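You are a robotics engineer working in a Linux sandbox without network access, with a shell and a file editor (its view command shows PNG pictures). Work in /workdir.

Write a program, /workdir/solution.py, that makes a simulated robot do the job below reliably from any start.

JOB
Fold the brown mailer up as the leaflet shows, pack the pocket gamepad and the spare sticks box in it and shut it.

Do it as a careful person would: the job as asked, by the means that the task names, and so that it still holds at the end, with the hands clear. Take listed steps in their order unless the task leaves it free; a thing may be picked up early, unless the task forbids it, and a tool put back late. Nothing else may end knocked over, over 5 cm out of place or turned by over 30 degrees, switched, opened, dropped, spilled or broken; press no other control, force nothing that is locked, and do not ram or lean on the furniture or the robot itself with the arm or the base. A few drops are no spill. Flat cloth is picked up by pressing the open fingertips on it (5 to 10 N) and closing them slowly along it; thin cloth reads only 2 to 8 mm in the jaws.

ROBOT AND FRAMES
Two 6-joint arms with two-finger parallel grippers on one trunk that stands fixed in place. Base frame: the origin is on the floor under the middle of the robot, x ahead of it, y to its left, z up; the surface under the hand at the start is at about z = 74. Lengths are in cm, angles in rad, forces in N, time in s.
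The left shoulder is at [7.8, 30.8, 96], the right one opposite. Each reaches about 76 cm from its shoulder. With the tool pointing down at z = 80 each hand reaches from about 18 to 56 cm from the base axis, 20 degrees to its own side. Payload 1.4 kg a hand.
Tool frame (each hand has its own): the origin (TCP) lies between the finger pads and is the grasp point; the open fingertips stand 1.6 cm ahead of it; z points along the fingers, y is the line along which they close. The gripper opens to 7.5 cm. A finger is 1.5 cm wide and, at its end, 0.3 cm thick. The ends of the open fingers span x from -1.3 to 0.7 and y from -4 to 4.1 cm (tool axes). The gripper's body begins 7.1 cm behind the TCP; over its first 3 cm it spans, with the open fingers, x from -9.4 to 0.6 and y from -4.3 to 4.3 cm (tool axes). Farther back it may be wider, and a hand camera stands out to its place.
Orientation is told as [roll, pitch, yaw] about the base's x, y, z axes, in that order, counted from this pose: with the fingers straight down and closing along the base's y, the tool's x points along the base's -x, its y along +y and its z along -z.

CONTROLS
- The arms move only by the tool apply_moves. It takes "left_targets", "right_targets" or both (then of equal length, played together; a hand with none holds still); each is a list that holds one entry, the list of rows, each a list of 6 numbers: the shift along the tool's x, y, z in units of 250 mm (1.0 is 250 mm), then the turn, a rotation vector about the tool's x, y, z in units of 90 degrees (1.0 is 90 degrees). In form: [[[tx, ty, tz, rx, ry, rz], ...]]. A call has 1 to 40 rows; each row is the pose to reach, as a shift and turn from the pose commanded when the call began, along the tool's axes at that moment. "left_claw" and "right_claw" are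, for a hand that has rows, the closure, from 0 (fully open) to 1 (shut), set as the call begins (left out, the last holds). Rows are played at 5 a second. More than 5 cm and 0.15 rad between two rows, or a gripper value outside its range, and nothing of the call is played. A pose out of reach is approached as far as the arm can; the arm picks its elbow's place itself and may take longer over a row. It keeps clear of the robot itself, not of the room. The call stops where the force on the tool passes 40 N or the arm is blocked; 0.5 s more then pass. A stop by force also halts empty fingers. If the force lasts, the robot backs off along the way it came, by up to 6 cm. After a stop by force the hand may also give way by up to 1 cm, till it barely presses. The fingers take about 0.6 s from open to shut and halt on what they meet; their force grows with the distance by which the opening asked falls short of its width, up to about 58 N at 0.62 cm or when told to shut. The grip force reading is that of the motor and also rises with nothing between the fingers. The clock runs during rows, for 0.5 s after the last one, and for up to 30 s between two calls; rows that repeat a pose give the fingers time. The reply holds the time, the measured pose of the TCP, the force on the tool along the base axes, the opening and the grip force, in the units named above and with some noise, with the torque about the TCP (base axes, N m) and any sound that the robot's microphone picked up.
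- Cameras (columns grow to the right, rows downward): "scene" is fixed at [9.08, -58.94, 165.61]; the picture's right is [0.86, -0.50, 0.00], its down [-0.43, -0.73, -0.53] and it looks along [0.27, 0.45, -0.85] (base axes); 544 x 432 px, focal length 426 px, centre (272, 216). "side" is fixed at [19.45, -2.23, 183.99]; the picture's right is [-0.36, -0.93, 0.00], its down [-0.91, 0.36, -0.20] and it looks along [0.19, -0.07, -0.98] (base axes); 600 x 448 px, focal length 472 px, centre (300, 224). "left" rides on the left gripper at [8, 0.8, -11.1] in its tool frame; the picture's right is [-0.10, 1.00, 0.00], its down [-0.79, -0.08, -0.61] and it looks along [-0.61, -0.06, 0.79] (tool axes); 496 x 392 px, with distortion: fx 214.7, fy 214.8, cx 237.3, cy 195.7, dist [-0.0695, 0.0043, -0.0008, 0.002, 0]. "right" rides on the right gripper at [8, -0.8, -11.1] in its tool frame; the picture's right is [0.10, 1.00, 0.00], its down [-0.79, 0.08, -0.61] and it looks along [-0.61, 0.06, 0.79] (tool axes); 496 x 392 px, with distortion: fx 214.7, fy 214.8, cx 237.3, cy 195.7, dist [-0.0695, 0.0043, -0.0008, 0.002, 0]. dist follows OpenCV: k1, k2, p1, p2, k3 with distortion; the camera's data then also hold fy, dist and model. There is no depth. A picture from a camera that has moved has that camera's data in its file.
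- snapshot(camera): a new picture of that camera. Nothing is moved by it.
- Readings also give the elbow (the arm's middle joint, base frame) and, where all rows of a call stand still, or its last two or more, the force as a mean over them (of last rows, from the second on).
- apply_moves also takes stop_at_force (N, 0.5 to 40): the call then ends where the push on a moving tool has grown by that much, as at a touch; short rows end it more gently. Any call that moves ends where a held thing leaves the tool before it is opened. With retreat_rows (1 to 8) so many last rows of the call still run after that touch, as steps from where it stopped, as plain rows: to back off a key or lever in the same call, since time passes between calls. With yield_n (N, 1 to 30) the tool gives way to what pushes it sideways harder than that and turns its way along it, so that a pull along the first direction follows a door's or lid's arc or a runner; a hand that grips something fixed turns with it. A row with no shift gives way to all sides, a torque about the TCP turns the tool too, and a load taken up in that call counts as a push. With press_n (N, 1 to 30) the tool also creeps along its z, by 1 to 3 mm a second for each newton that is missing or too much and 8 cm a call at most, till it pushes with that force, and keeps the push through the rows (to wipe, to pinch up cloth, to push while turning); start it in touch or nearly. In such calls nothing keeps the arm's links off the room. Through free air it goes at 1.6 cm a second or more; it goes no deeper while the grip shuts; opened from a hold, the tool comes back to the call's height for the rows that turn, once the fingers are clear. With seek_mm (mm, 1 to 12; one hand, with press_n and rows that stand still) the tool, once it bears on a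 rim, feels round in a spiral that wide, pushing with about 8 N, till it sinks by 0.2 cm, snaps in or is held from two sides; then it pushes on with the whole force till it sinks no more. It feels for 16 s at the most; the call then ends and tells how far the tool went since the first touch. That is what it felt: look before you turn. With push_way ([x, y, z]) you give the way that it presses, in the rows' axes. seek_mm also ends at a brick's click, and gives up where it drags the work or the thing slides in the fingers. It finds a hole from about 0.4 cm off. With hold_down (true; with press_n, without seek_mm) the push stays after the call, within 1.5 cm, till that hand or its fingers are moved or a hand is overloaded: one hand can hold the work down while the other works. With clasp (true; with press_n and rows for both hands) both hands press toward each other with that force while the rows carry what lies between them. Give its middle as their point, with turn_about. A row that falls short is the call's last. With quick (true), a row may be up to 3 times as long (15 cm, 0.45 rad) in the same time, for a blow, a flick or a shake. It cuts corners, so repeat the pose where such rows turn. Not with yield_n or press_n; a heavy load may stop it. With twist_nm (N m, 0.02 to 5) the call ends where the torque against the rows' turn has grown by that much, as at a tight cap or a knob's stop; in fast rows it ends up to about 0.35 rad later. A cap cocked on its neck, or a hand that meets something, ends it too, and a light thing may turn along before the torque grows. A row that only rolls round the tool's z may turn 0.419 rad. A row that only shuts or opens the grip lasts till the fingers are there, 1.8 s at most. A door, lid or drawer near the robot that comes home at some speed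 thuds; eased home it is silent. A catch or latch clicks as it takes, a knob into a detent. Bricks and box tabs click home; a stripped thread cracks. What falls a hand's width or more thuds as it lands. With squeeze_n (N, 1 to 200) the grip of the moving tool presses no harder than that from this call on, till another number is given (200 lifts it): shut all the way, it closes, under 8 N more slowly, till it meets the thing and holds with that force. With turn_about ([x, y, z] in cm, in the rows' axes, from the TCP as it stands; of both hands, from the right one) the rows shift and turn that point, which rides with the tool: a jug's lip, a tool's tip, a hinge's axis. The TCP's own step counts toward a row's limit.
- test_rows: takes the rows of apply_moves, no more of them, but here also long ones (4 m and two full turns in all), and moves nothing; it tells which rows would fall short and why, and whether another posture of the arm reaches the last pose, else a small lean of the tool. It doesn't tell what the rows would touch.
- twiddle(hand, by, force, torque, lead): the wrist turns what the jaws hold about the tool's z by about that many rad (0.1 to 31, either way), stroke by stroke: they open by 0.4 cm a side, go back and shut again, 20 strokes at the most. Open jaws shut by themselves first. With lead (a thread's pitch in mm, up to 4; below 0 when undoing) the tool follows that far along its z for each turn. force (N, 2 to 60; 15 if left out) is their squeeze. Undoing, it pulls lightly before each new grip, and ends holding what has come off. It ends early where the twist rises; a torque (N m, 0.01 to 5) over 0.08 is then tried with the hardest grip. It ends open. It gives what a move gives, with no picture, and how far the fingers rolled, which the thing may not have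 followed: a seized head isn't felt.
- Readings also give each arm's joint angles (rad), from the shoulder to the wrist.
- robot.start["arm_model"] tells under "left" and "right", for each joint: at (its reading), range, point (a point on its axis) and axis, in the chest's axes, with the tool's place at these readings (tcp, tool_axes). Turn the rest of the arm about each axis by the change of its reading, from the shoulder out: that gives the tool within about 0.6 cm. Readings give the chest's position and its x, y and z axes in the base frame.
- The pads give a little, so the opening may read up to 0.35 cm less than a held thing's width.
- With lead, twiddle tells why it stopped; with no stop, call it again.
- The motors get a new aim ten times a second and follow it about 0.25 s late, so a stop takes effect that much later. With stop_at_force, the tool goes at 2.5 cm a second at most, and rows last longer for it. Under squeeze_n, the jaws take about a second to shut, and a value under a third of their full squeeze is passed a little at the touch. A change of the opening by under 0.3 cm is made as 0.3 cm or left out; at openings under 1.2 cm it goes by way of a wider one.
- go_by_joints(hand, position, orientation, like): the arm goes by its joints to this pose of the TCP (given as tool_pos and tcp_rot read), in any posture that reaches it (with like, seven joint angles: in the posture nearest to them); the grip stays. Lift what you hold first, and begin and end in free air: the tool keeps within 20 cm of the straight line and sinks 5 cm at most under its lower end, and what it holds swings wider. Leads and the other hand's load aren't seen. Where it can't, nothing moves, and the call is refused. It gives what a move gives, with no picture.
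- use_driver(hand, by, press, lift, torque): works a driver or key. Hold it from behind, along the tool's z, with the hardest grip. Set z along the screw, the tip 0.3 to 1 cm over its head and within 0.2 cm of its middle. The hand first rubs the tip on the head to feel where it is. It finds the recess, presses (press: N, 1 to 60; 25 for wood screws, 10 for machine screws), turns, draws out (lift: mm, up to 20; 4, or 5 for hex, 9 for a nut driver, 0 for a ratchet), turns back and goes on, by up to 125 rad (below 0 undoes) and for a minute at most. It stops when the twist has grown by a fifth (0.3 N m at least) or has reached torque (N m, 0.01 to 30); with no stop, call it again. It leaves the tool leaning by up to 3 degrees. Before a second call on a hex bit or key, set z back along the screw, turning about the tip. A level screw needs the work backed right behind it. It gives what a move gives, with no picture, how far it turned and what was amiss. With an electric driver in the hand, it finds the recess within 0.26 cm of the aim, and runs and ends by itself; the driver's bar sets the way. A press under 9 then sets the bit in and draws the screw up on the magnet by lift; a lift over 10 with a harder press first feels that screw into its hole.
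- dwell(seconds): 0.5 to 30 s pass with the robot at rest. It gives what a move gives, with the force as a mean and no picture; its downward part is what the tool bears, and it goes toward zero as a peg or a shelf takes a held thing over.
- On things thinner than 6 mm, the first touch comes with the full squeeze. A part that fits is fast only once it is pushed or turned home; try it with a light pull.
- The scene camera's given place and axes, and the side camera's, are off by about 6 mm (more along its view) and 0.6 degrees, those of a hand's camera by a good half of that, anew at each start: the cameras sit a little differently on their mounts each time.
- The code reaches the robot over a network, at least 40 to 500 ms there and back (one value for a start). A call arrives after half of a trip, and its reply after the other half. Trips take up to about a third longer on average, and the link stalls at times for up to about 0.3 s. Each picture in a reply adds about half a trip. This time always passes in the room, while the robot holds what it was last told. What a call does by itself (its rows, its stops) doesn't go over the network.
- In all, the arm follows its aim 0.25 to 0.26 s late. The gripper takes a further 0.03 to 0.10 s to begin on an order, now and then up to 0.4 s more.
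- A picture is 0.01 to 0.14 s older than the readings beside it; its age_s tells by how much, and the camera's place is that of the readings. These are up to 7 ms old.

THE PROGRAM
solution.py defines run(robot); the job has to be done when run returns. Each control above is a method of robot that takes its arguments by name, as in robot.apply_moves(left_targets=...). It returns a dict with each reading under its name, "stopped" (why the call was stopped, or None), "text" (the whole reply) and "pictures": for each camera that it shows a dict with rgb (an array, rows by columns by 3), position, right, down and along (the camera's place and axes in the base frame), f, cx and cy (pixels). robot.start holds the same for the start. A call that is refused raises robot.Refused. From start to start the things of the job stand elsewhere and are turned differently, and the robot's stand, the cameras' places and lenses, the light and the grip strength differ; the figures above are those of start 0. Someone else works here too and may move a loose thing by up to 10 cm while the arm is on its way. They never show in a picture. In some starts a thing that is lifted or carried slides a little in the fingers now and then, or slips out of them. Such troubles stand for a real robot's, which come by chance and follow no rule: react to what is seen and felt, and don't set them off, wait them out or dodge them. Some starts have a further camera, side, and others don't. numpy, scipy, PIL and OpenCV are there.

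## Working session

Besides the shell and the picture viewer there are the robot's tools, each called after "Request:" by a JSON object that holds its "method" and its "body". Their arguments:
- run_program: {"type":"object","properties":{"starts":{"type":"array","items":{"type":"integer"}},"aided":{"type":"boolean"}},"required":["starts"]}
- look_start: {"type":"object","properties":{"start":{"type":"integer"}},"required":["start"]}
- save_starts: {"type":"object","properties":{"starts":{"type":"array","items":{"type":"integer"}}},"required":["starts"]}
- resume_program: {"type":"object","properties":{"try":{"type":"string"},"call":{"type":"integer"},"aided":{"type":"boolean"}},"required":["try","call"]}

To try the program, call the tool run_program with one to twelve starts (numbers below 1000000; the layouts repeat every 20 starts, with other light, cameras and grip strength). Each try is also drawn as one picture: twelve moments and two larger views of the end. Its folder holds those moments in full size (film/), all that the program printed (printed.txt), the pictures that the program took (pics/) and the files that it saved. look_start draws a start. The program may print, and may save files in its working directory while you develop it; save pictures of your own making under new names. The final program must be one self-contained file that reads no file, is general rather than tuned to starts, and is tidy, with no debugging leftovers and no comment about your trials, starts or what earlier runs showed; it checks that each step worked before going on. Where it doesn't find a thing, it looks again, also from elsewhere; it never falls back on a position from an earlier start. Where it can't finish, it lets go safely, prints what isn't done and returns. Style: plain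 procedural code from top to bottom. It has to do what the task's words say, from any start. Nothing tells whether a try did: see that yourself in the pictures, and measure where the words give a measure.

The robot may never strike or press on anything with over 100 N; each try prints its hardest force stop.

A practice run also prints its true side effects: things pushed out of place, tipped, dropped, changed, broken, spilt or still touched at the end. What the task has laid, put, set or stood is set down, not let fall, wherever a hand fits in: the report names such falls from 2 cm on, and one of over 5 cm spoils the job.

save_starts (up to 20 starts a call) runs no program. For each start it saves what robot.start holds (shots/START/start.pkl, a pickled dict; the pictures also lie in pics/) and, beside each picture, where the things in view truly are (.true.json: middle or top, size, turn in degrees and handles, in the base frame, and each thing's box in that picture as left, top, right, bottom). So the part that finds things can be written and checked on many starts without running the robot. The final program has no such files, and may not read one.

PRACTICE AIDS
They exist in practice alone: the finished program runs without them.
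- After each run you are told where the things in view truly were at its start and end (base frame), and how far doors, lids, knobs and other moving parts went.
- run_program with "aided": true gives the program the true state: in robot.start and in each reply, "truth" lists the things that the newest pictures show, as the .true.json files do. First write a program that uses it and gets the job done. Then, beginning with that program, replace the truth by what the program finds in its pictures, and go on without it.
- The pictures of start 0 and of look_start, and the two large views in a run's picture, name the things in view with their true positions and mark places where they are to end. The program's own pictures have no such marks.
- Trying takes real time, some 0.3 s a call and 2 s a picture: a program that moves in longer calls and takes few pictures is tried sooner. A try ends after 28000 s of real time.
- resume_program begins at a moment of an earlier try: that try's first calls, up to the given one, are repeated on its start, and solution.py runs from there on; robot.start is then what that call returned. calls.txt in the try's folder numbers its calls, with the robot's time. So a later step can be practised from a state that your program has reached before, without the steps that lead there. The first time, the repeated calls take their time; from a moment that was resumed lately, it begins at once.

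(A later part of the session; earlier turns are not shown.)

View /workdir/t/a.png

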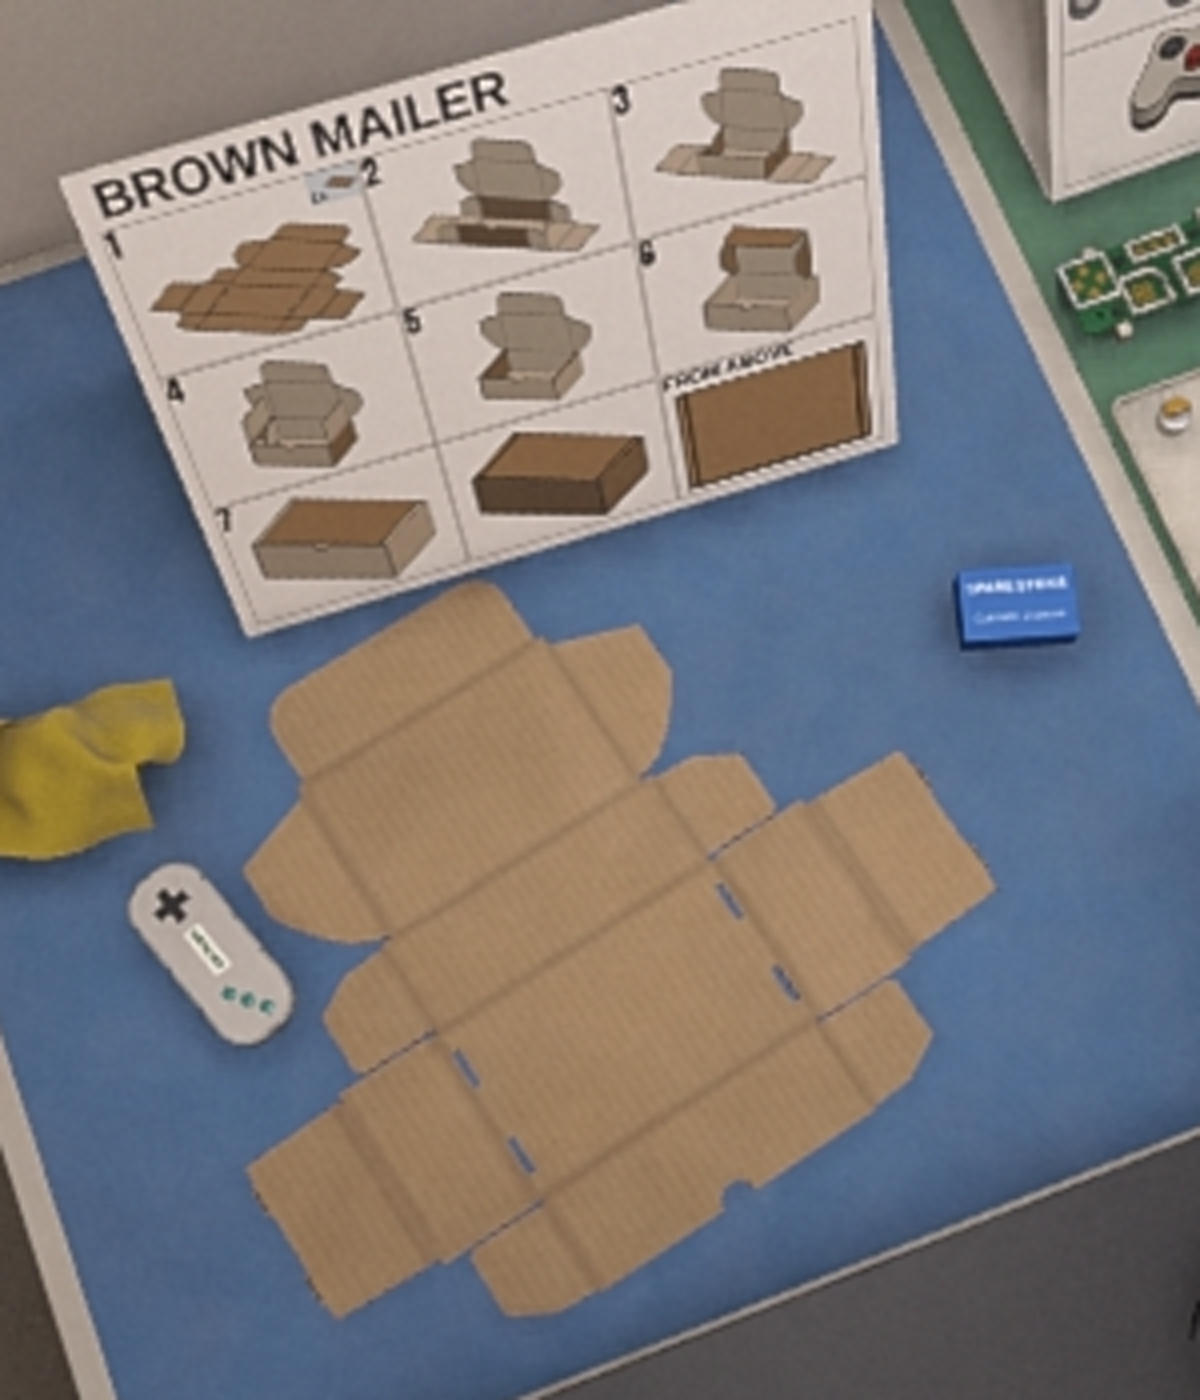

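View /workdir/t/b.png

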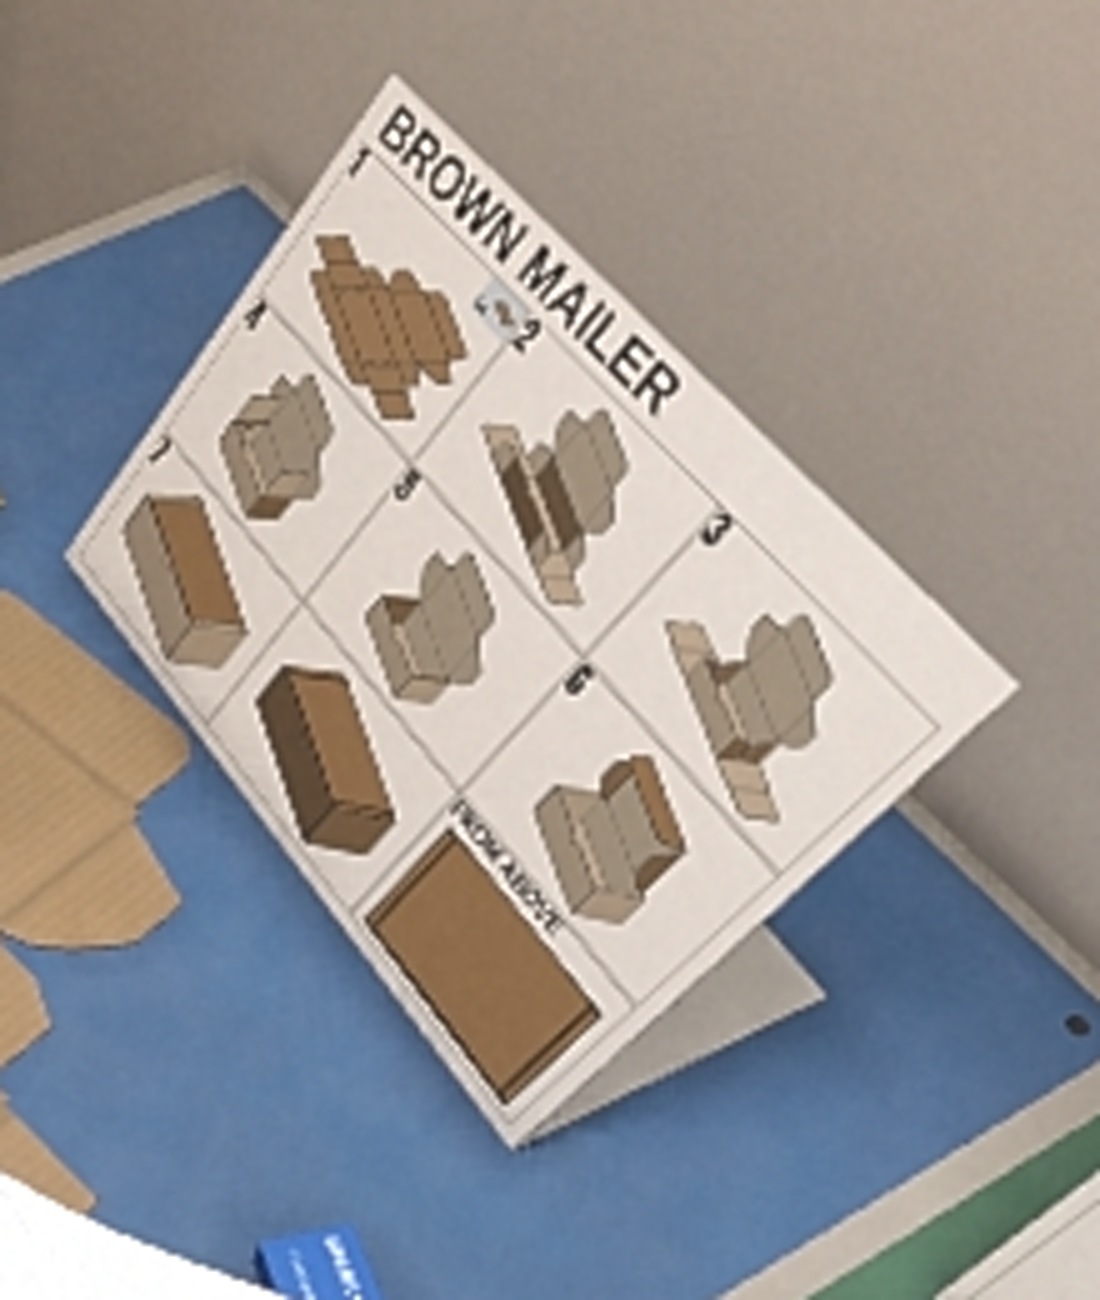

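```bash
cd /workdir; python3 -c "
import pickle,cv2,numpy as np,json
from collections import defaultdict
acc=defaultdict(list)
for s in range(20):
    d=pickle.load(open(f'shots/{s}/start.pkl','rb'))
    T={}
    for c in d['pictures']:
        for t in json.load(open(f'shots/{s}/pics/000_{c}.true.json'))['things']: T[t['name']]=t
    m=T['brown mailer']; c=np.array(m['centre']); a=np.radians(m['yaw']+90)
    R=np.array([[np.cos(a),-np.sin(a),0],[np.sin(a),np.cos(a),0],[0,0,1]])
    for n,t in T.items():
        if 'mailer' in n and 'pivot' in t:
            h=t.get('handles',[t['centre']])[0]
            acc[n].append(np.r_[R.T@(np.array(t['centre'])-c),R.T@(np.array(t['pivot'])-c),R.T@np.array(t['axis']),R.T@(np.array(h)-c),t['now'],t['shut_open']])
        if 'inside' in n: acc[n].append(R.T@(np.array(t['top'])-c))
np.set_printoptions(precision=2,suppress=True,linewidth=200)
for n,v in acc.items(): print(n,len(v),np.mean(v,0))
ims=[]
for s in range(20):
    d=pickle.load(open(f'shots/{s}/start.pkl','rb'))
    im=cv2.resize(d['pictures']['side']['rgb'][:,:,::-1],(480,360),interpolation=cv2.INTER_AREA).copy()
    cv2.putText(im,str(s),(5,25),0,0.9,(0,0,255),2)
    ims.append(im)
    print(s,[(c,p['position'],p['rgb'].shape,p['f']) for c,p in d['pictures'].items() if c in('side','scene')])
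cv2.imwrite('t/a.png',np.vstack([np.hstack(ims[i*4:i*4+4]) for i in range(5)]))
ims=[]
for s in range(20):
    d=pickle.load(open(f'shots/{s}/start.pkl','rb'))
    im=cv2.resize(d['pictures']['scene']['rgb'][:,:,::-1],(480,360),interpolation=cv2.INTER_AREA).copy()
    cv2.putText(im,str(s),(5,25),0,0.9,(0,0,255),2)
    ims.append(im)
cv2.imwrite('t/b.png',np.vstack([np.hstack(ims[i*4:i*4+4]) for i in range(5)]))
"
```

```text
brown mailer inside 20 [0.38 0.   0.2 ]
brown mailer left inner wall 19 [ 0.01 19.91  0.    0.01 16.8   0.    1.   -0.    0.    0.02 22.24  0.    0.   90.    0.  ]
brown mailer left wall top 18 [ 0.02 16.48  0.    0.   16.13  0.    1.   -0.    0.    0.02 16.48  0.    0.   90.    0.  ]
brown mailer right inner wall 15 [ -0.03 -19.92   0.    -0.04 -16.81   0.    -1.     0.     0.    -0.05 -22.25   0.     0.    90.     0.  ]
brown mailer left outer wall 13 [ 0.02 13.01  0.    0.01  9.83  0.    1.   -0.    0.    0.02 13.01  0.    0.   90.    0.  ]
brown mailer left front ear 13 [-8.65 12.02  0.   -8.87  9.51  0.    1.   -0.    0.   -8.25 13.95  0.    0.   90.    0.  ]
brown mailer right wall top 11 [ -0.04 -16.48   0.    -0.02 -16.13   0.    -1.     0.     0.    -0.04 -16.48   0.     0.    90.     0.  ]
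brown mailer right outer wall 8 [ -0.03 -13.     0.    -0.02  -9.81   0.    -1.     0.     0.    -0.03 -13.     0.     0.    90.     0.  ]
brown mailer right back ear 6 [  8.61 -12.     0.     8.83  -9.47   0.    -1.     0.     0.     8.22 -13.94   0.     0.    90.     0.  ]
brown mailer right front ear 7 [ -8.71 -11.98   0.    -8.91  -9.49   0.    -1.     0.     0.    -8.33 -13.91   0.     0.    90.     0.  ]
brown mailer back wall 8 [ 8.78  0.01  0.    5.64  0.01  0.   -0.   -1.    0.    8.78  0.01  0.    0.   90.    0.  ]
brown mailer right lid wing 4 [ 17.47 -10.99   0.    17.25  -8.67   0.    -1.    -0.     0.    18.63 -13.27   0.     0.    90.     0.  ]
brown mailer left back ear 10 [ 8.65 11.99  0.    8.85  9.5   0.    1.   -0.    0.    8.26 13.94  0.    0.   90.    0.  ]
brown mailer front wall 4 [-8.79  0.02  0.   -5.7   0.03  0.    0.    1.    0.   -8.79  0.02  0.    0.   90.    0.  ]
brown mailer left lid wing 7 [17.48 11.    0.   17.29  8.67  0.    1.   -0.    0.   18.63 13.26  0.    0.   90.    0.  ]
brown mailer lid 5 [17.41  0.    0.   11.95 -0.01  0.   -0.   -1.    0.   17.41  0.    0.    0.   90.    0.  ]
brown mailer tuck flap 1 [25.77 -0.02  0.   22.97 -0.03  0.   -0.   -1.    0.   27.71 -0.    0.    0.   90.    0.  ]
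0 [('scene', array([  9.08, -58.94, 165.61]), (432, 544, 3), 425.9), ('side', array([ 19.45,  -2.23, 183.99]), (448, 600, 3), 472.0)]
1 [('scene', array([ 12.26, -56.54, 165.34]), (432, 544, 3), 593.5), ('side', array([  7.56,   8.28, 179.79]), (448, 600, 3), 550.4)]
2 [('scene', array([ 23.21, -95.71, 154.34]), (432, 544, 3), 593.5), ('side', array([  2.65, -21.36, 205.14]), (448, 600, 3), 615.4)]
3 [('scene', array([ -1.44, -49.18, 163.69]), (432, 544, 3), 539.7), ('side', array([ 35.8 , -35.03, 214.99]), (448, 600, 3), 615.4)]
4 [('scene', array([ 19.1 ,  78.31, 137.12]), (432, 544, 3), 540.6), ('side', array([ 44.23,  -6.81, 185.  ]), (448, 600, 3), 526.5)]
5 [('scene', array([ 81.52,  55.83, 151.72]), (432, 544, 3), 546.0), ('side', array([ 25.22,  -4.46, 184.67]), (448, 600, 3), 427.5)]
6 [('scene', array([  6.9 , -71.67, 199.89]), (432, 544, 3), 579.6), ('side', array([ 12.63,  11.39, 182.6 ]), (448, 600, 3), 449.3)]
7 [('scene', array([ 20.93,  98.65, 162.25]), (432, 544, 3), 593.5), ('side', array([ 16.38, -10.13, 174.84]), (448, 600, 3), 543.4)]
8 [('scene', array([ 58.91,  67.86, 147.86]), (432, 544, 3), 539.0), ('side', array([ 29.47,  21.75, 181.48]), (448, 600, 3), 449.0)]
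9 [('scene', array([ 69.52, -68.61, 156.29]), (432, 544, 3), 500.1), ('side', array([ 20.39, -25.8 , 179.2 ]), (448, 600, 3), 524.8)]
10 [('scene', array([ 11.64, -47.58, 164.82]), (432, 544, 3), 432.5), ('side', array([ -9.9 ,   2.57, 212.84]), (448, 600, 3), 615.4)]
11 [('scene', array([-16.28,  35.46, 159.19]), (432, 544, 3), 466.5), ('side', array([  6.28, -19.46, 181.38]), (448, 600, 3), 533.8)]
12 [('scene', array([ 10.76, -71.08, 136.15]), (432, 544, 3), 504.7), ('side', array([ 12.22, -19.79, 170.46]), (448, 600, 3), 558.6)]
13 [('scene', array([ 83.01, -70.62, 142.09]), (432, 544, 3), 593.5), ('side', array([ 23.09,  17.39, 182.92]), (448, 600, 3), 467.5)]
14 [('scene', array([ 30.56, -54.7 , 164.72]), (432, 544, 3), 558.1), ('side', array([  6.57, -22.44, 215.04]), (448, 600, 3), 615.4)]
15 [('scene', array([ 35.93,  69.74, 136.7 ]), (432, 544, 3), 515.9), ('side', array([-10.56, 126.62, 177.33]), (448, 600, 3), 615.4)]
16 [('scene', array([ 29.04,  73.19, 157.41]), (432, 544, 3), 476.8), ('side', array([ -0.82,  -4.47, 214.37]), (448, 600, 3), 615.4)]
17 [('scene', array([ 80.86, -57.49, 140.34]), (432, 544, 3), 593.5), ('side', array([ 10.18,   0.13, 175.75]), (448, 600, 3), 487.0)]
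18 [('scene', array([  3.46, 109.08, 165.01]), (432, 544, 3), 593.5), ('side', array([ 23.77,  -4.52, 180.9 ]), (448, 600, 3), 540.9)]
19 [('scene', array([ 22.9 , -49.81, 166.29]), (432, 544, 3), 511.5), ('side', array([  9.56,   6.36, 182.35]), (448, 600, 3), 513.4)]
```

View /workdir/t/a.png

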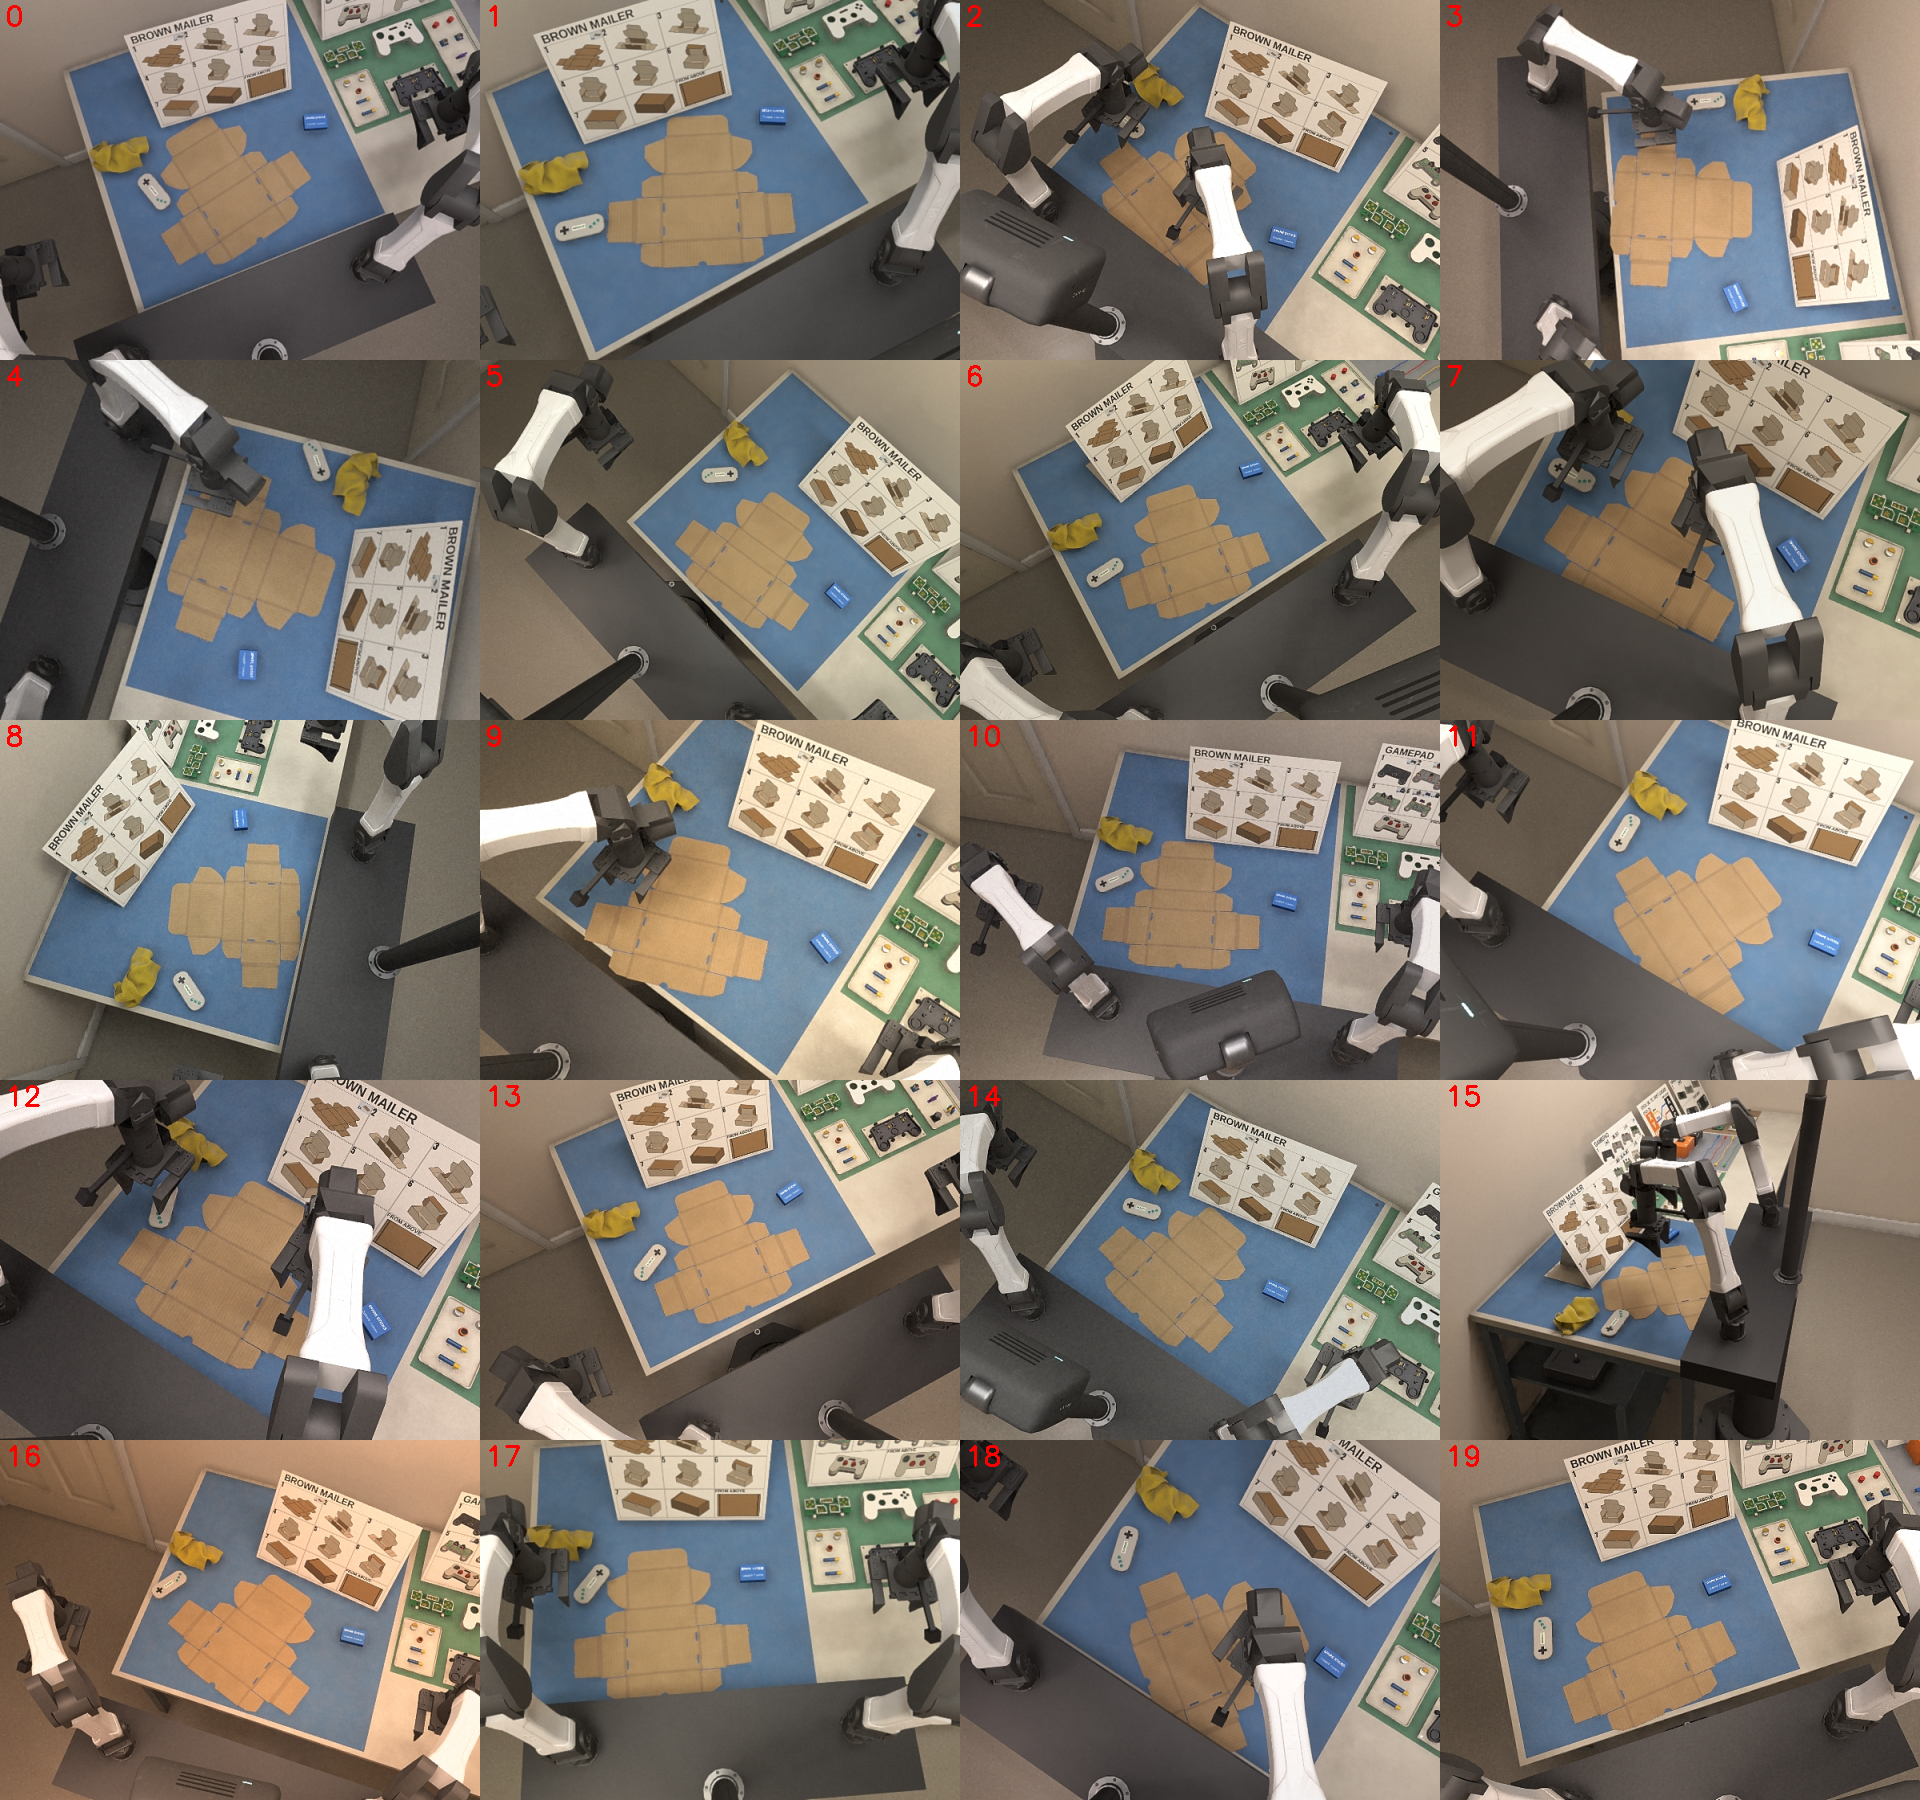

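View /workdir/t/b.png

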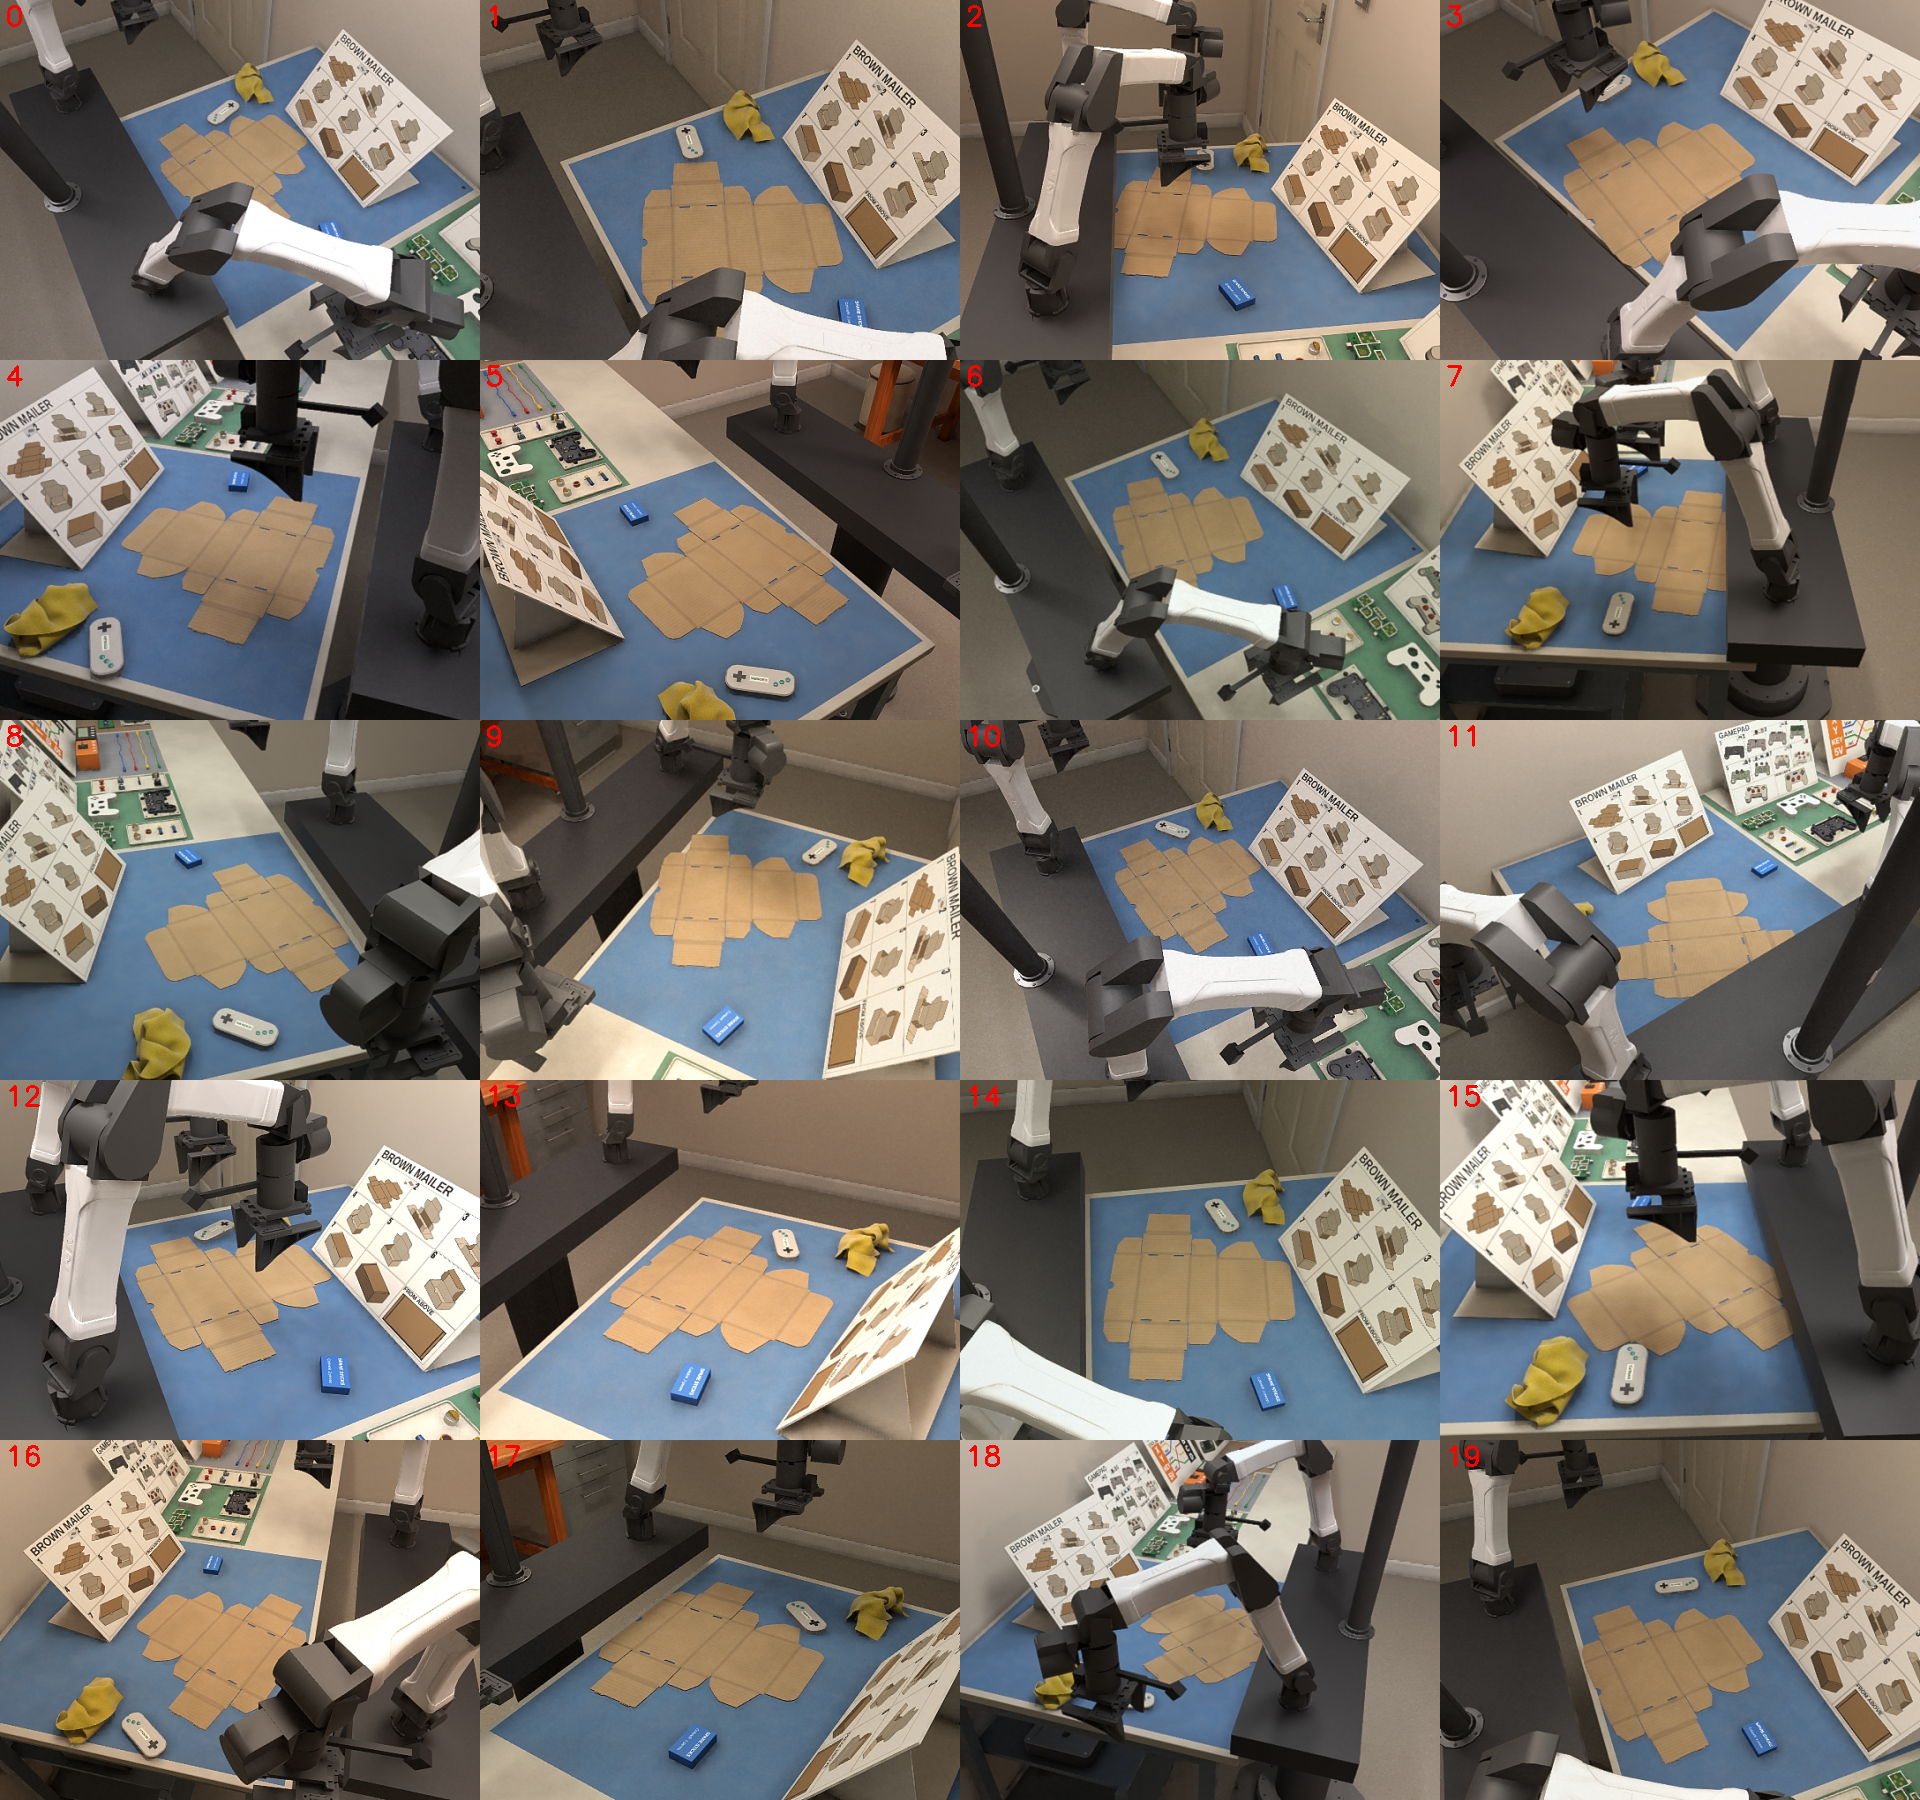

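```bash
cd /workdir; cat > solution.py <<'EOF'
import numpy as np, time
def run(robot):
    t=time.time()
    r=robot.go_by_joints(hand='left',position=[30,12,88],orientation=[0,0,0])
    print(r['text'],time.time()-t); print(list(r.keys()))
    t=time.time()
    r=robot.go_by_joints(hand='right',position=[30,-12,88],orientation=[0,0,0])
    print(r['text'],time.time()-t)
    t=time.time()
    r=robot.apply_moves(left_targets=[[[0,0,0.04,0,0,0]]*3],left_claw=1.0)
    print(r['text'],time.time()-t,list(r['pictures'].keys()),type(r['pictures']))
    t=time.time()
    r=robot.apply_moves(left_targets=[[[0,0,0.04,0,0,0]]*3],left_claw=1.0)
    print(r['text'],time.time()-t,list(r['pictures'].keys()))
    print([x['name'] for x in r['truth']])
    t=time.time()
    r=robot.snapshot(camera='left')
    print(r['text'],time.time()-t,list(r.keys()))
    print(r['truth'])
    r=robot.test_rows(left_targets=[[[0,0,0.04,0,0,0],[0,0,0.04,0.9,0,0],[0,0,0.04,0,1.5,0]]])
    print(r)
    print(dir(robot))
EOF
```

```text
(no output)
```

Request:
{"method": "run_program", "body": {"starts": [0], "aided": true}}

```text
start 0: the program ran to its end; ended at 7 s after 6 calls; force stops 0; side effects: none; picture: runs/002_start0/film.png
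truly, at the start (base frame, cm): brown mailer middle [34.0, -6.4, 74.1], turned -78.0 degrees; pocket gamepad middle [46.7, 14.8, 74.8], turned -161.0 degrees; brown mailer inside top [34.4, -6.3, 74.3], turned -78.0 degrees; spare sticks box middle [49.3, -37.7, 75.0], turned -107.0 degrees; battery cell middle [46.3, -54.4, 74.9], turned -90.0 degrees; battery cell middle [50.3, -54.4, 74.9], turned -90.0 degrees; inner parts tray middle [51.5, -54.4, 74.4], turned -90.0 degrees; lower shell middle [48.0, -72.0, 75.8], turned -90.0 degrees; speaker middle [53.7, -54.4, 74.9], turned -90.0 degrees; brown mailer left inner wall middle [29.9, 13.1, 74.1], turned to 0.0 degrees (shut 90.0, open 0.0); rumble motor middle [57.1, -57.0, 75.4], turned -90.0 degrees; rumble motor middle [57.1, -51.8, 75.4], turned -90.0 degrees; brown mailer left wall top middle [30.6, 9.7, 74.1], turned to 0.0 degrees (shut 90.0, open 0.0); brown mailer right inner wall middle [38.1, -25.9, 74.1], turned to 0.0 degrees (shut 90.0, open 0.0); brown mailer left outer wall middle [31.3, 6.3, 74.1], turned to -0.0 degrees (shut 90.0, open 0.0); direction pad middle [46.7, -86.9, 75.4], turned -90.0 degrees
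truly, at the end (base frame, cm): brown mailer middle [34.0, -6.4, 74.1], turned -78.0 degrees; pocket gamepad middle [46.7, 14.8, 74.8], turned -161.0 degrees; brown mailer inside top [34.4, -6.3, 74.3], turned -78.0 degrees; spare sticks box middle [49.3, -37.7, 75.0], turned -107.0 degrees; brown mailer left inner wall middle [29.9, 13.1, 74.1], turned to 0.0 degrees (shut 90.0, open 0.0); brown mailer left wall top middle [30.6, 9.7, 74.1], turned to 0.0 degrees (shut 90.0, open 0.0); brown mailer left outer wall middle [31.3, 6.3, 74.1], turned to -0.0 degrees (shut 90.0, open 0.0); brown mailer front wall middle [25.4, -8.2, 74.1], turned to 0.0 degrees (shut 90.0, open 0.0); brown mailer right front ear middle [28.0, -20.0, 74.1], turned to -0.0 degrees (shut 90.0, open 0.0); brown mailer right outer wall middle [36.6, -19.2, 74.1], turned to -0.0 degrees (shut 90.0, open 0.0); brown mailer left back ear middle [40.0, 7.1, 74.1], turned to 0.0 degrees (shut 90.0, open 0.0); brown mailer left front ear middle [23.0, 3.5, 74.1], turned to -0.0 degrees (shut 90.0, open 0.0); brown mailer right wall top middle [37.4, -22.6, 74.1], turned to 0.0 degrees (shut 90.0, open 0.0); brown mailer back wall middle [42.6, -4.6, 74.1], turned to -0.0 degrees (shut 90.0, open 0.0); brown mailer right back ear middle [44.9, -16.4, 74.1], turned to 0.0 degrees (shut 90.0, open 0.0); brown mailer right inner wall middle [38.1, -25.9, 74.1], turned to 0.0 degrees (shut 90.0, open 0.0)
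truly, parts that move: brown mailer left inner wall turns from 90 (shut) to 0 (open) degrees: 0 at the start, 0 to 0 on the way, 0 at the end; brown mailer left wall top turns from 90 (shut) to 0 (open) degrees: 0 at the start, 0 to 0 on the way, 0 at the end; brown mailer right inner wall turns from 90 (shut) to 0 (open) degrees: 0 at the start, 0 to 0 on the way, 0 at the end; brown mailer left outer wall turns from 90 (shut) to 0 (open) degrees: -0 at the start, -0 to -0 on the way, -0 at the end; brown mailer left back ear turns from 90 (shut) to 0 (open) degrees: 0 at the start, 0 to 0 on the way, 0 at the end; brown mailer left front ear turns from 90 (shut) to 0 (open) degrees: -0 at the start, -0 to -0 on the way, -0 at the end; brown mailer left lid wing turns from 90 (shut) to 0 (open) degrees: 0 at the start, 0 to 0 on the way, 0 at the end; brown mailer back wall turns from 90 (shut) to 0 (open) degrees: -0 at the start, -0 to -0 on the way, -0 at the end
90.0, 0.0]}, {'name': 'brown mailer left outer wall', 'centre': [31.3, 6.3, 74.1], 'moves': 'turns', 'axis': [0.98, 0.21, 0.0], 'pivot': [32.0, 3.2, 74.1], 'now': -0.0, 'shut_open': [90.0, 0.0]}, {'name': 'brown mailer front wall', 'centre': [25.4, -8.2, 74.1], 'moves': 'turns', 'axis': [-0.21, 0.98, 0.0], 'pivot': [28.4, -7.6, 74.1], 'now': 0.0, 'shut_open': [90.0, 0.0]}, {'name': 'brown mailer right front ear', 'centre': [28.0, -20.0, 74.1], 'handles': [[28.7, -21.8, 74.1]], 'moves': 'turns', 'axis': [-0.98, -0.21, 0.0], 'pivot': [27.2, -17.5, 74.1], 'now': -0.0, 'shut_open': [90.0, 0.0]}, {'name': 'brown mailer right outer wall', 'centre': [36.6, -19.2, 74.1], 'moves': 'turns', 'axis': [-0.98, -0.21, 0.0], 'pivot': [36.0, -16.1, 74.1], 'now': -0.0, 'shut_open': [90.0, 0.0]}, {'name': 'brown mailer left back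 ear', 'centre': [40.0, 7.1, 74.1], 'handles': [[39.2, 8.9, 74.1]], 'moves': 'turns', 'axis': [0.98, 0.21, 0.0], 'pivot': [40.7, 4.7, 74.1], 'now': 0.0, 'shut_open': [90.0, 0.0]}, {'name': 'brown mailer left front ear', 'centre': [23.0, 3.5, 74.1], 'handles': [[23.0, 5.5, 74.1]], 'moves': 'turns', 'axis': [0.98, 0.21, 0.0], 'pivot': [23.3, 1.0, 74.1], 'now': -0.0, 'shut_open': [90.0, 0.0]}, {'name': 'brown mailer right wall top', 'centre': [37.4, -22.6, 74.1], 'moves': 'turns', 'axis': [-0.98, -0.21, 0.0], 'pivot': [37.3, -22.2, 74.1], 'now': 0.0, 'shut_open': [90.0, 0.0]}, {'name': 'brown mailer back wall', 'centre': [42.6, -4.6, 74.1], 'moves': 'turns', 'axis': [0.21, -0.98, 0.0], 'pivot': [39.5, -5.3, 74.1], 'now': -0.0, 'shut_open': [90.0, 0.0]}, {'name': 'brown mailer right back ear', 'centre': [44.9, -16.4, 74.1], 'handles': [[44.9, -18.4, 74.1]], 'moves': 'turns', 'axis': [-0.98, -0.21, 0.0], 'pivot': [44.6, -13.9, 74.1], 'now': 0.0, 'shut_open': [90.0, 0.0]}, {'name': 'brown mailer right inner wall', 'centre': [38.1, -25.9, 74.1], 'handles': [[38.5, -28.2, 74.1]], 'moves': 'turns', 'axis': [-0.98, -0.21, 0.0], 'pivot': [37.4, -22.9, 74.1], 'now': 0.0, 'shut_open': [90.0, 0.0]}], 'pictures': {}}
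['Refused', '__class__', '__delattr__', '__dict__', '__dir__', '__doc__', '__eq__', '__firstlineno__', '__format__', '__ge__', '__getattr__', '__getattribute__', '__getstate__', '__gt__', '__hash__', '__init__', '__init_subclass__', '__le__', '__lt__', '__module__', '__ne__', '__new__', '__reduce__', '__reduce_ex__', '__repr__', '__setattr__', '__sizeof__', '__static_attributes__', '__str__', '__subclasshook__', '__weakref__', '_answer', '_n', 'start']
```

```bash
cd /workdir; ls -R runs/002_start0 | head -60; cut -c1-400 runs/002_start0/printed.txt; cat runs/002_start0/calls.txt | cut -c1-300
```

```text
runs/002_start0:
calls.txt
film
film.png
pics
printed.txt
solution.py

runs/002_start0/film:
00_0s.png
01_0s.png
02_0s.png
03_6s.png
04_6s.png
05_6s.png
06_6s.png
07_6s.png
08_6s.png
09_7s.png
10_7s.png
11_7s.png

runs/002_start0/pics:
000_left.json
000_left.png
000_right.json
000_right.png
000_scene.json
000_scene.png
000_side.json
000_side.png
006_left.json
006_left.png
time_s: 1.5
left_tool_pos: [30.35, 11.72, 88.59]
left_tcp_rot: [-0.018, -0.012, 0.002]
left_contact_force: [0.7, 0.0, 1.1]
left_torque: [-0.03, 0.04, -0.03]
left_opening: 7.51
left_grip_force: 0.1
left_joint angles: [0.562, 0.302, 0.0, 1.855, 0.965, 1.564, 0.564]
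left_elbow: [14.3, 24.71, 121.19]
right_tool_pos: [27.62, -57.62, 95.57]
right_tcp_rot: [-0.016, -0.009, -0.002]
right_contact_force: [0.2, -0.3, 0.4]
right_torque: [0.02, 0.0, -0.03]
right_opening: 7.51
right_grip_force: 0.0
right_joint angles: [-0.813, 0.401, 0.0, 1.435, 1.288, 1.576, -0.812]
right_elbow: [14.51, -39.0, 120.29]
chest position: [-0.0, 0.01, 96.01]
chest axes: [[1.0, -0.0001, 0.0], [0.0001, 1.0, 0.0], [0.0, 0.0, 1.0]] 2.012178659439087
['stopped', 'text', 'time_s', 'left_tool_pos', 'left_tcp_rot', 'left_contact_force', 'left_torque', 'left_opening', 'left_grip_force', 'left_joint angles', 'left_elbow', 'right_tool_pos', 'right_tcp_rot', 'right_contact_force', 'right_torque', 'right_opening', 'right_grip_force', 'right_joint angles', 'right_elbow', 'chest position', 'chest axes', 'truth', 'pictures']
time_s: 3.3
left_tool_pos: [30.04, 11.86, 88.36]
left_tcp_rot: [-0.012, -0.005, 0.0]
left_contact_force: [-0.3, 0.1, 0.5]
left_torque: [-0.03, 0.05, -0.02]
left_opening: 7.51
left_grip_force: 0.1
left_joint angles: [0.564, 0.302, 0.0, 1.866, 0.963, 1.562, 0.564]
left_elbow: [14.3, 24.71, 121.19]
right_tool_pos: [29.89, -11.83, 87.71]
right_tcp_rot: [0.003, 0.021, 0.0]
right_contact_force: [2.4, 1.6, 0.0]
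right_torque: [0.07, 0.02, 0.04]
right_opening: 7.51
right_grip_force: 0.0
right_joint angles: [0.564, 0.332, 0.0, 1.859, 0.969, 1.557, 0.564]
right_elbow: [14.89, -24.3, 120.98]
chest position: [-0.0, 0.03, 96.01]
chest axes: [[1.0, 0.0001, 0.0], [-0.0001, 1.0, 0.0], [0.0, 0.0, 1.0]] 2.338606595993042
time_s: 4.6
left_tool_pos: [30.03, 11.81, 87.45]
left_tcp_rot: [-0.012, -0.005, -0.002]
left_contact_force: [-0.9, -0.2, 1.0]
left_mean force: [-0.13, 0.42, 1.44]
left_torque: [-0.02, 0.05, -0.01]
left_opening: 0.0
left_grip_force: 40.5
left_joint angles: [0.565, 0.314, 0.0, 1.887, 0.929, 1.562, 0.564]
left_elbow: [14.6, 24.59, 121.07]
right_tool_pos: [29.8, -11.83, 87.76]
right_tcp_rot: [0.003, 0.021, 0.002]
right_contact_force: [3.1, 1.0, -0.4]
right_mean force: [2.35, 1.27, -0.35]
right_torque: [0.07, 0.05, 0.01]
right_opening: 7.51
right_grip_force: 0.1
right_joint angles: [0.565, 0.328, 0.0, 1.861, 0.969, 1.557, 0.564]
right_elbow: [14.88, -24.41, 121.0]
left joints allow a turn about the tool's z of: [2.793, -1.396]
chest position: [-0.0, 0.02, 96.01]
chest axes: [[1.0, 0.0, 0.0], [0.0, 1.0, 0.0], [0.0, 0.0, 1.0]] 1.2179107666015625 [] <class 'dict'>
time_s: 5.9
left_tool_pos: [30.1, 11.82, 86.54]
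left_tcp_rot: [-0.012, -0.005, 0.0]
left_contact_force: [-0.8, 0.9, 0.8]
left_mean force: [0.15, -0.14, 1.59]
left_torque: [-0.01, 0.05, -0.01]
left_opening: 0.0
left_grip_force: 41.1
left_joint angles: [0.564, 0.33, 0.0, 1.906, 0.895, 1.562, 0.564]
left_elbow: [14.9, 24.41, 121.0]
right_tool_pos: [29.8, -11.83, 87.76]
right_tcp_rot: [0.003, 0.021, 0.002]
right_contact_force: [2.8, 1.7, 0.2]
right_mean force: [2.14, 1.38, -0.31]
right_torque: [0.06, 0.03, 0.01]
right_opening: 7.51
right_grip_force: 0.0
right_joint angles: [0.565, 0.328, 0.0, 1.861, 0.969, 1.557, 0.564]
right_elbow: [14.88, -24.41, 121.0]
left joints allow a turn about the tool's z of: [2.793, -1.396]
chest position: [-0.0, 0.02, 96.01]
chest axes: [[1.0, 0.0, 0.0], [0.0, 1.0, 0.0], [0.0, 0.0, 1.0]] 1.2587859630584717 []
['brown mailer', 'pocket gamepad', 'brown mailer inside', 'spare sticks box', 'brown mailer left inner wall', 'brown mailer left wall top', 'brown mailer left outer wall', 'brown mailer front wall', 'brown mailer right front ear', 'brown mailer right outer wall', 'brown mailer left back ear', 'brown mailer left front ear', 'brown mailer right wall top', 'brown mailer back wall', 'brown mailer righ
taken 1.524406909942627 ['stopped', 'text', 'taken', 'truth', 'pictures']
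[{'name': 'brown mailer', 'centre': [34.0, -6.4, 74.1], 'size': [19.6, 11.3, 0.3], 'yaw': -78.0, 'tilt': 0, 'foot_top_z': [74.0, 74.3]}, {'name': 'pocket gamepad', 'centre': [46.7, 14.8, 74.8], 'size': [12.0, 5.0, 1.7], 'yaw': -161.0, 'tilt': 0, 'foot_top_z': [74.0, 75.7]}, {'name': 'brown mailer inside', 'top': [34.4, -6.3, 74.3], 'size': [15.2, 8.6], 'yaw': -78.0}, {'name': 'spare sticks box', '
{'stopped': None, 'text': 'left hand would fall short: row 3 (row 3: joint 4 at its end (1 is at the shoulder); short by 0.1 cm and 1.815 rad; no clear posture reaches the last pose from here)', 'left hand would fall short': 'row 3 (row 3: joint 4 at its end (1 is at the shoulder); short by 0.1 cm and 1.815 rad; no clear posture reaches the last pose from here)', 'truth': [{'name': 'brown mailer',
['Refused', '__class__', '__delattr__', '__dict__', '__dir__', '__doc__', '__eq__', '__firstlineno__', '__format__', '__ge__', '__getattr__', '__getattribute__', '__getstate__', '__gt__', '__hash__', '__init__', '__init_subclass__', '__le__', '__lt__', '__module__', '__ne__', '__new__', '__reduce__', '__reduce_ex__', '__repr__', '__setattr__', '__sizeof__', '__static_attributes__', '__str__', '__s
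1 1.5 s go_by_joints
2 3.3 s go_by_joints
3 4.6 s apply_moves
4 5.9 s apply_moves
5 6.1 s snapshot
6 6.5 s test_rows
```

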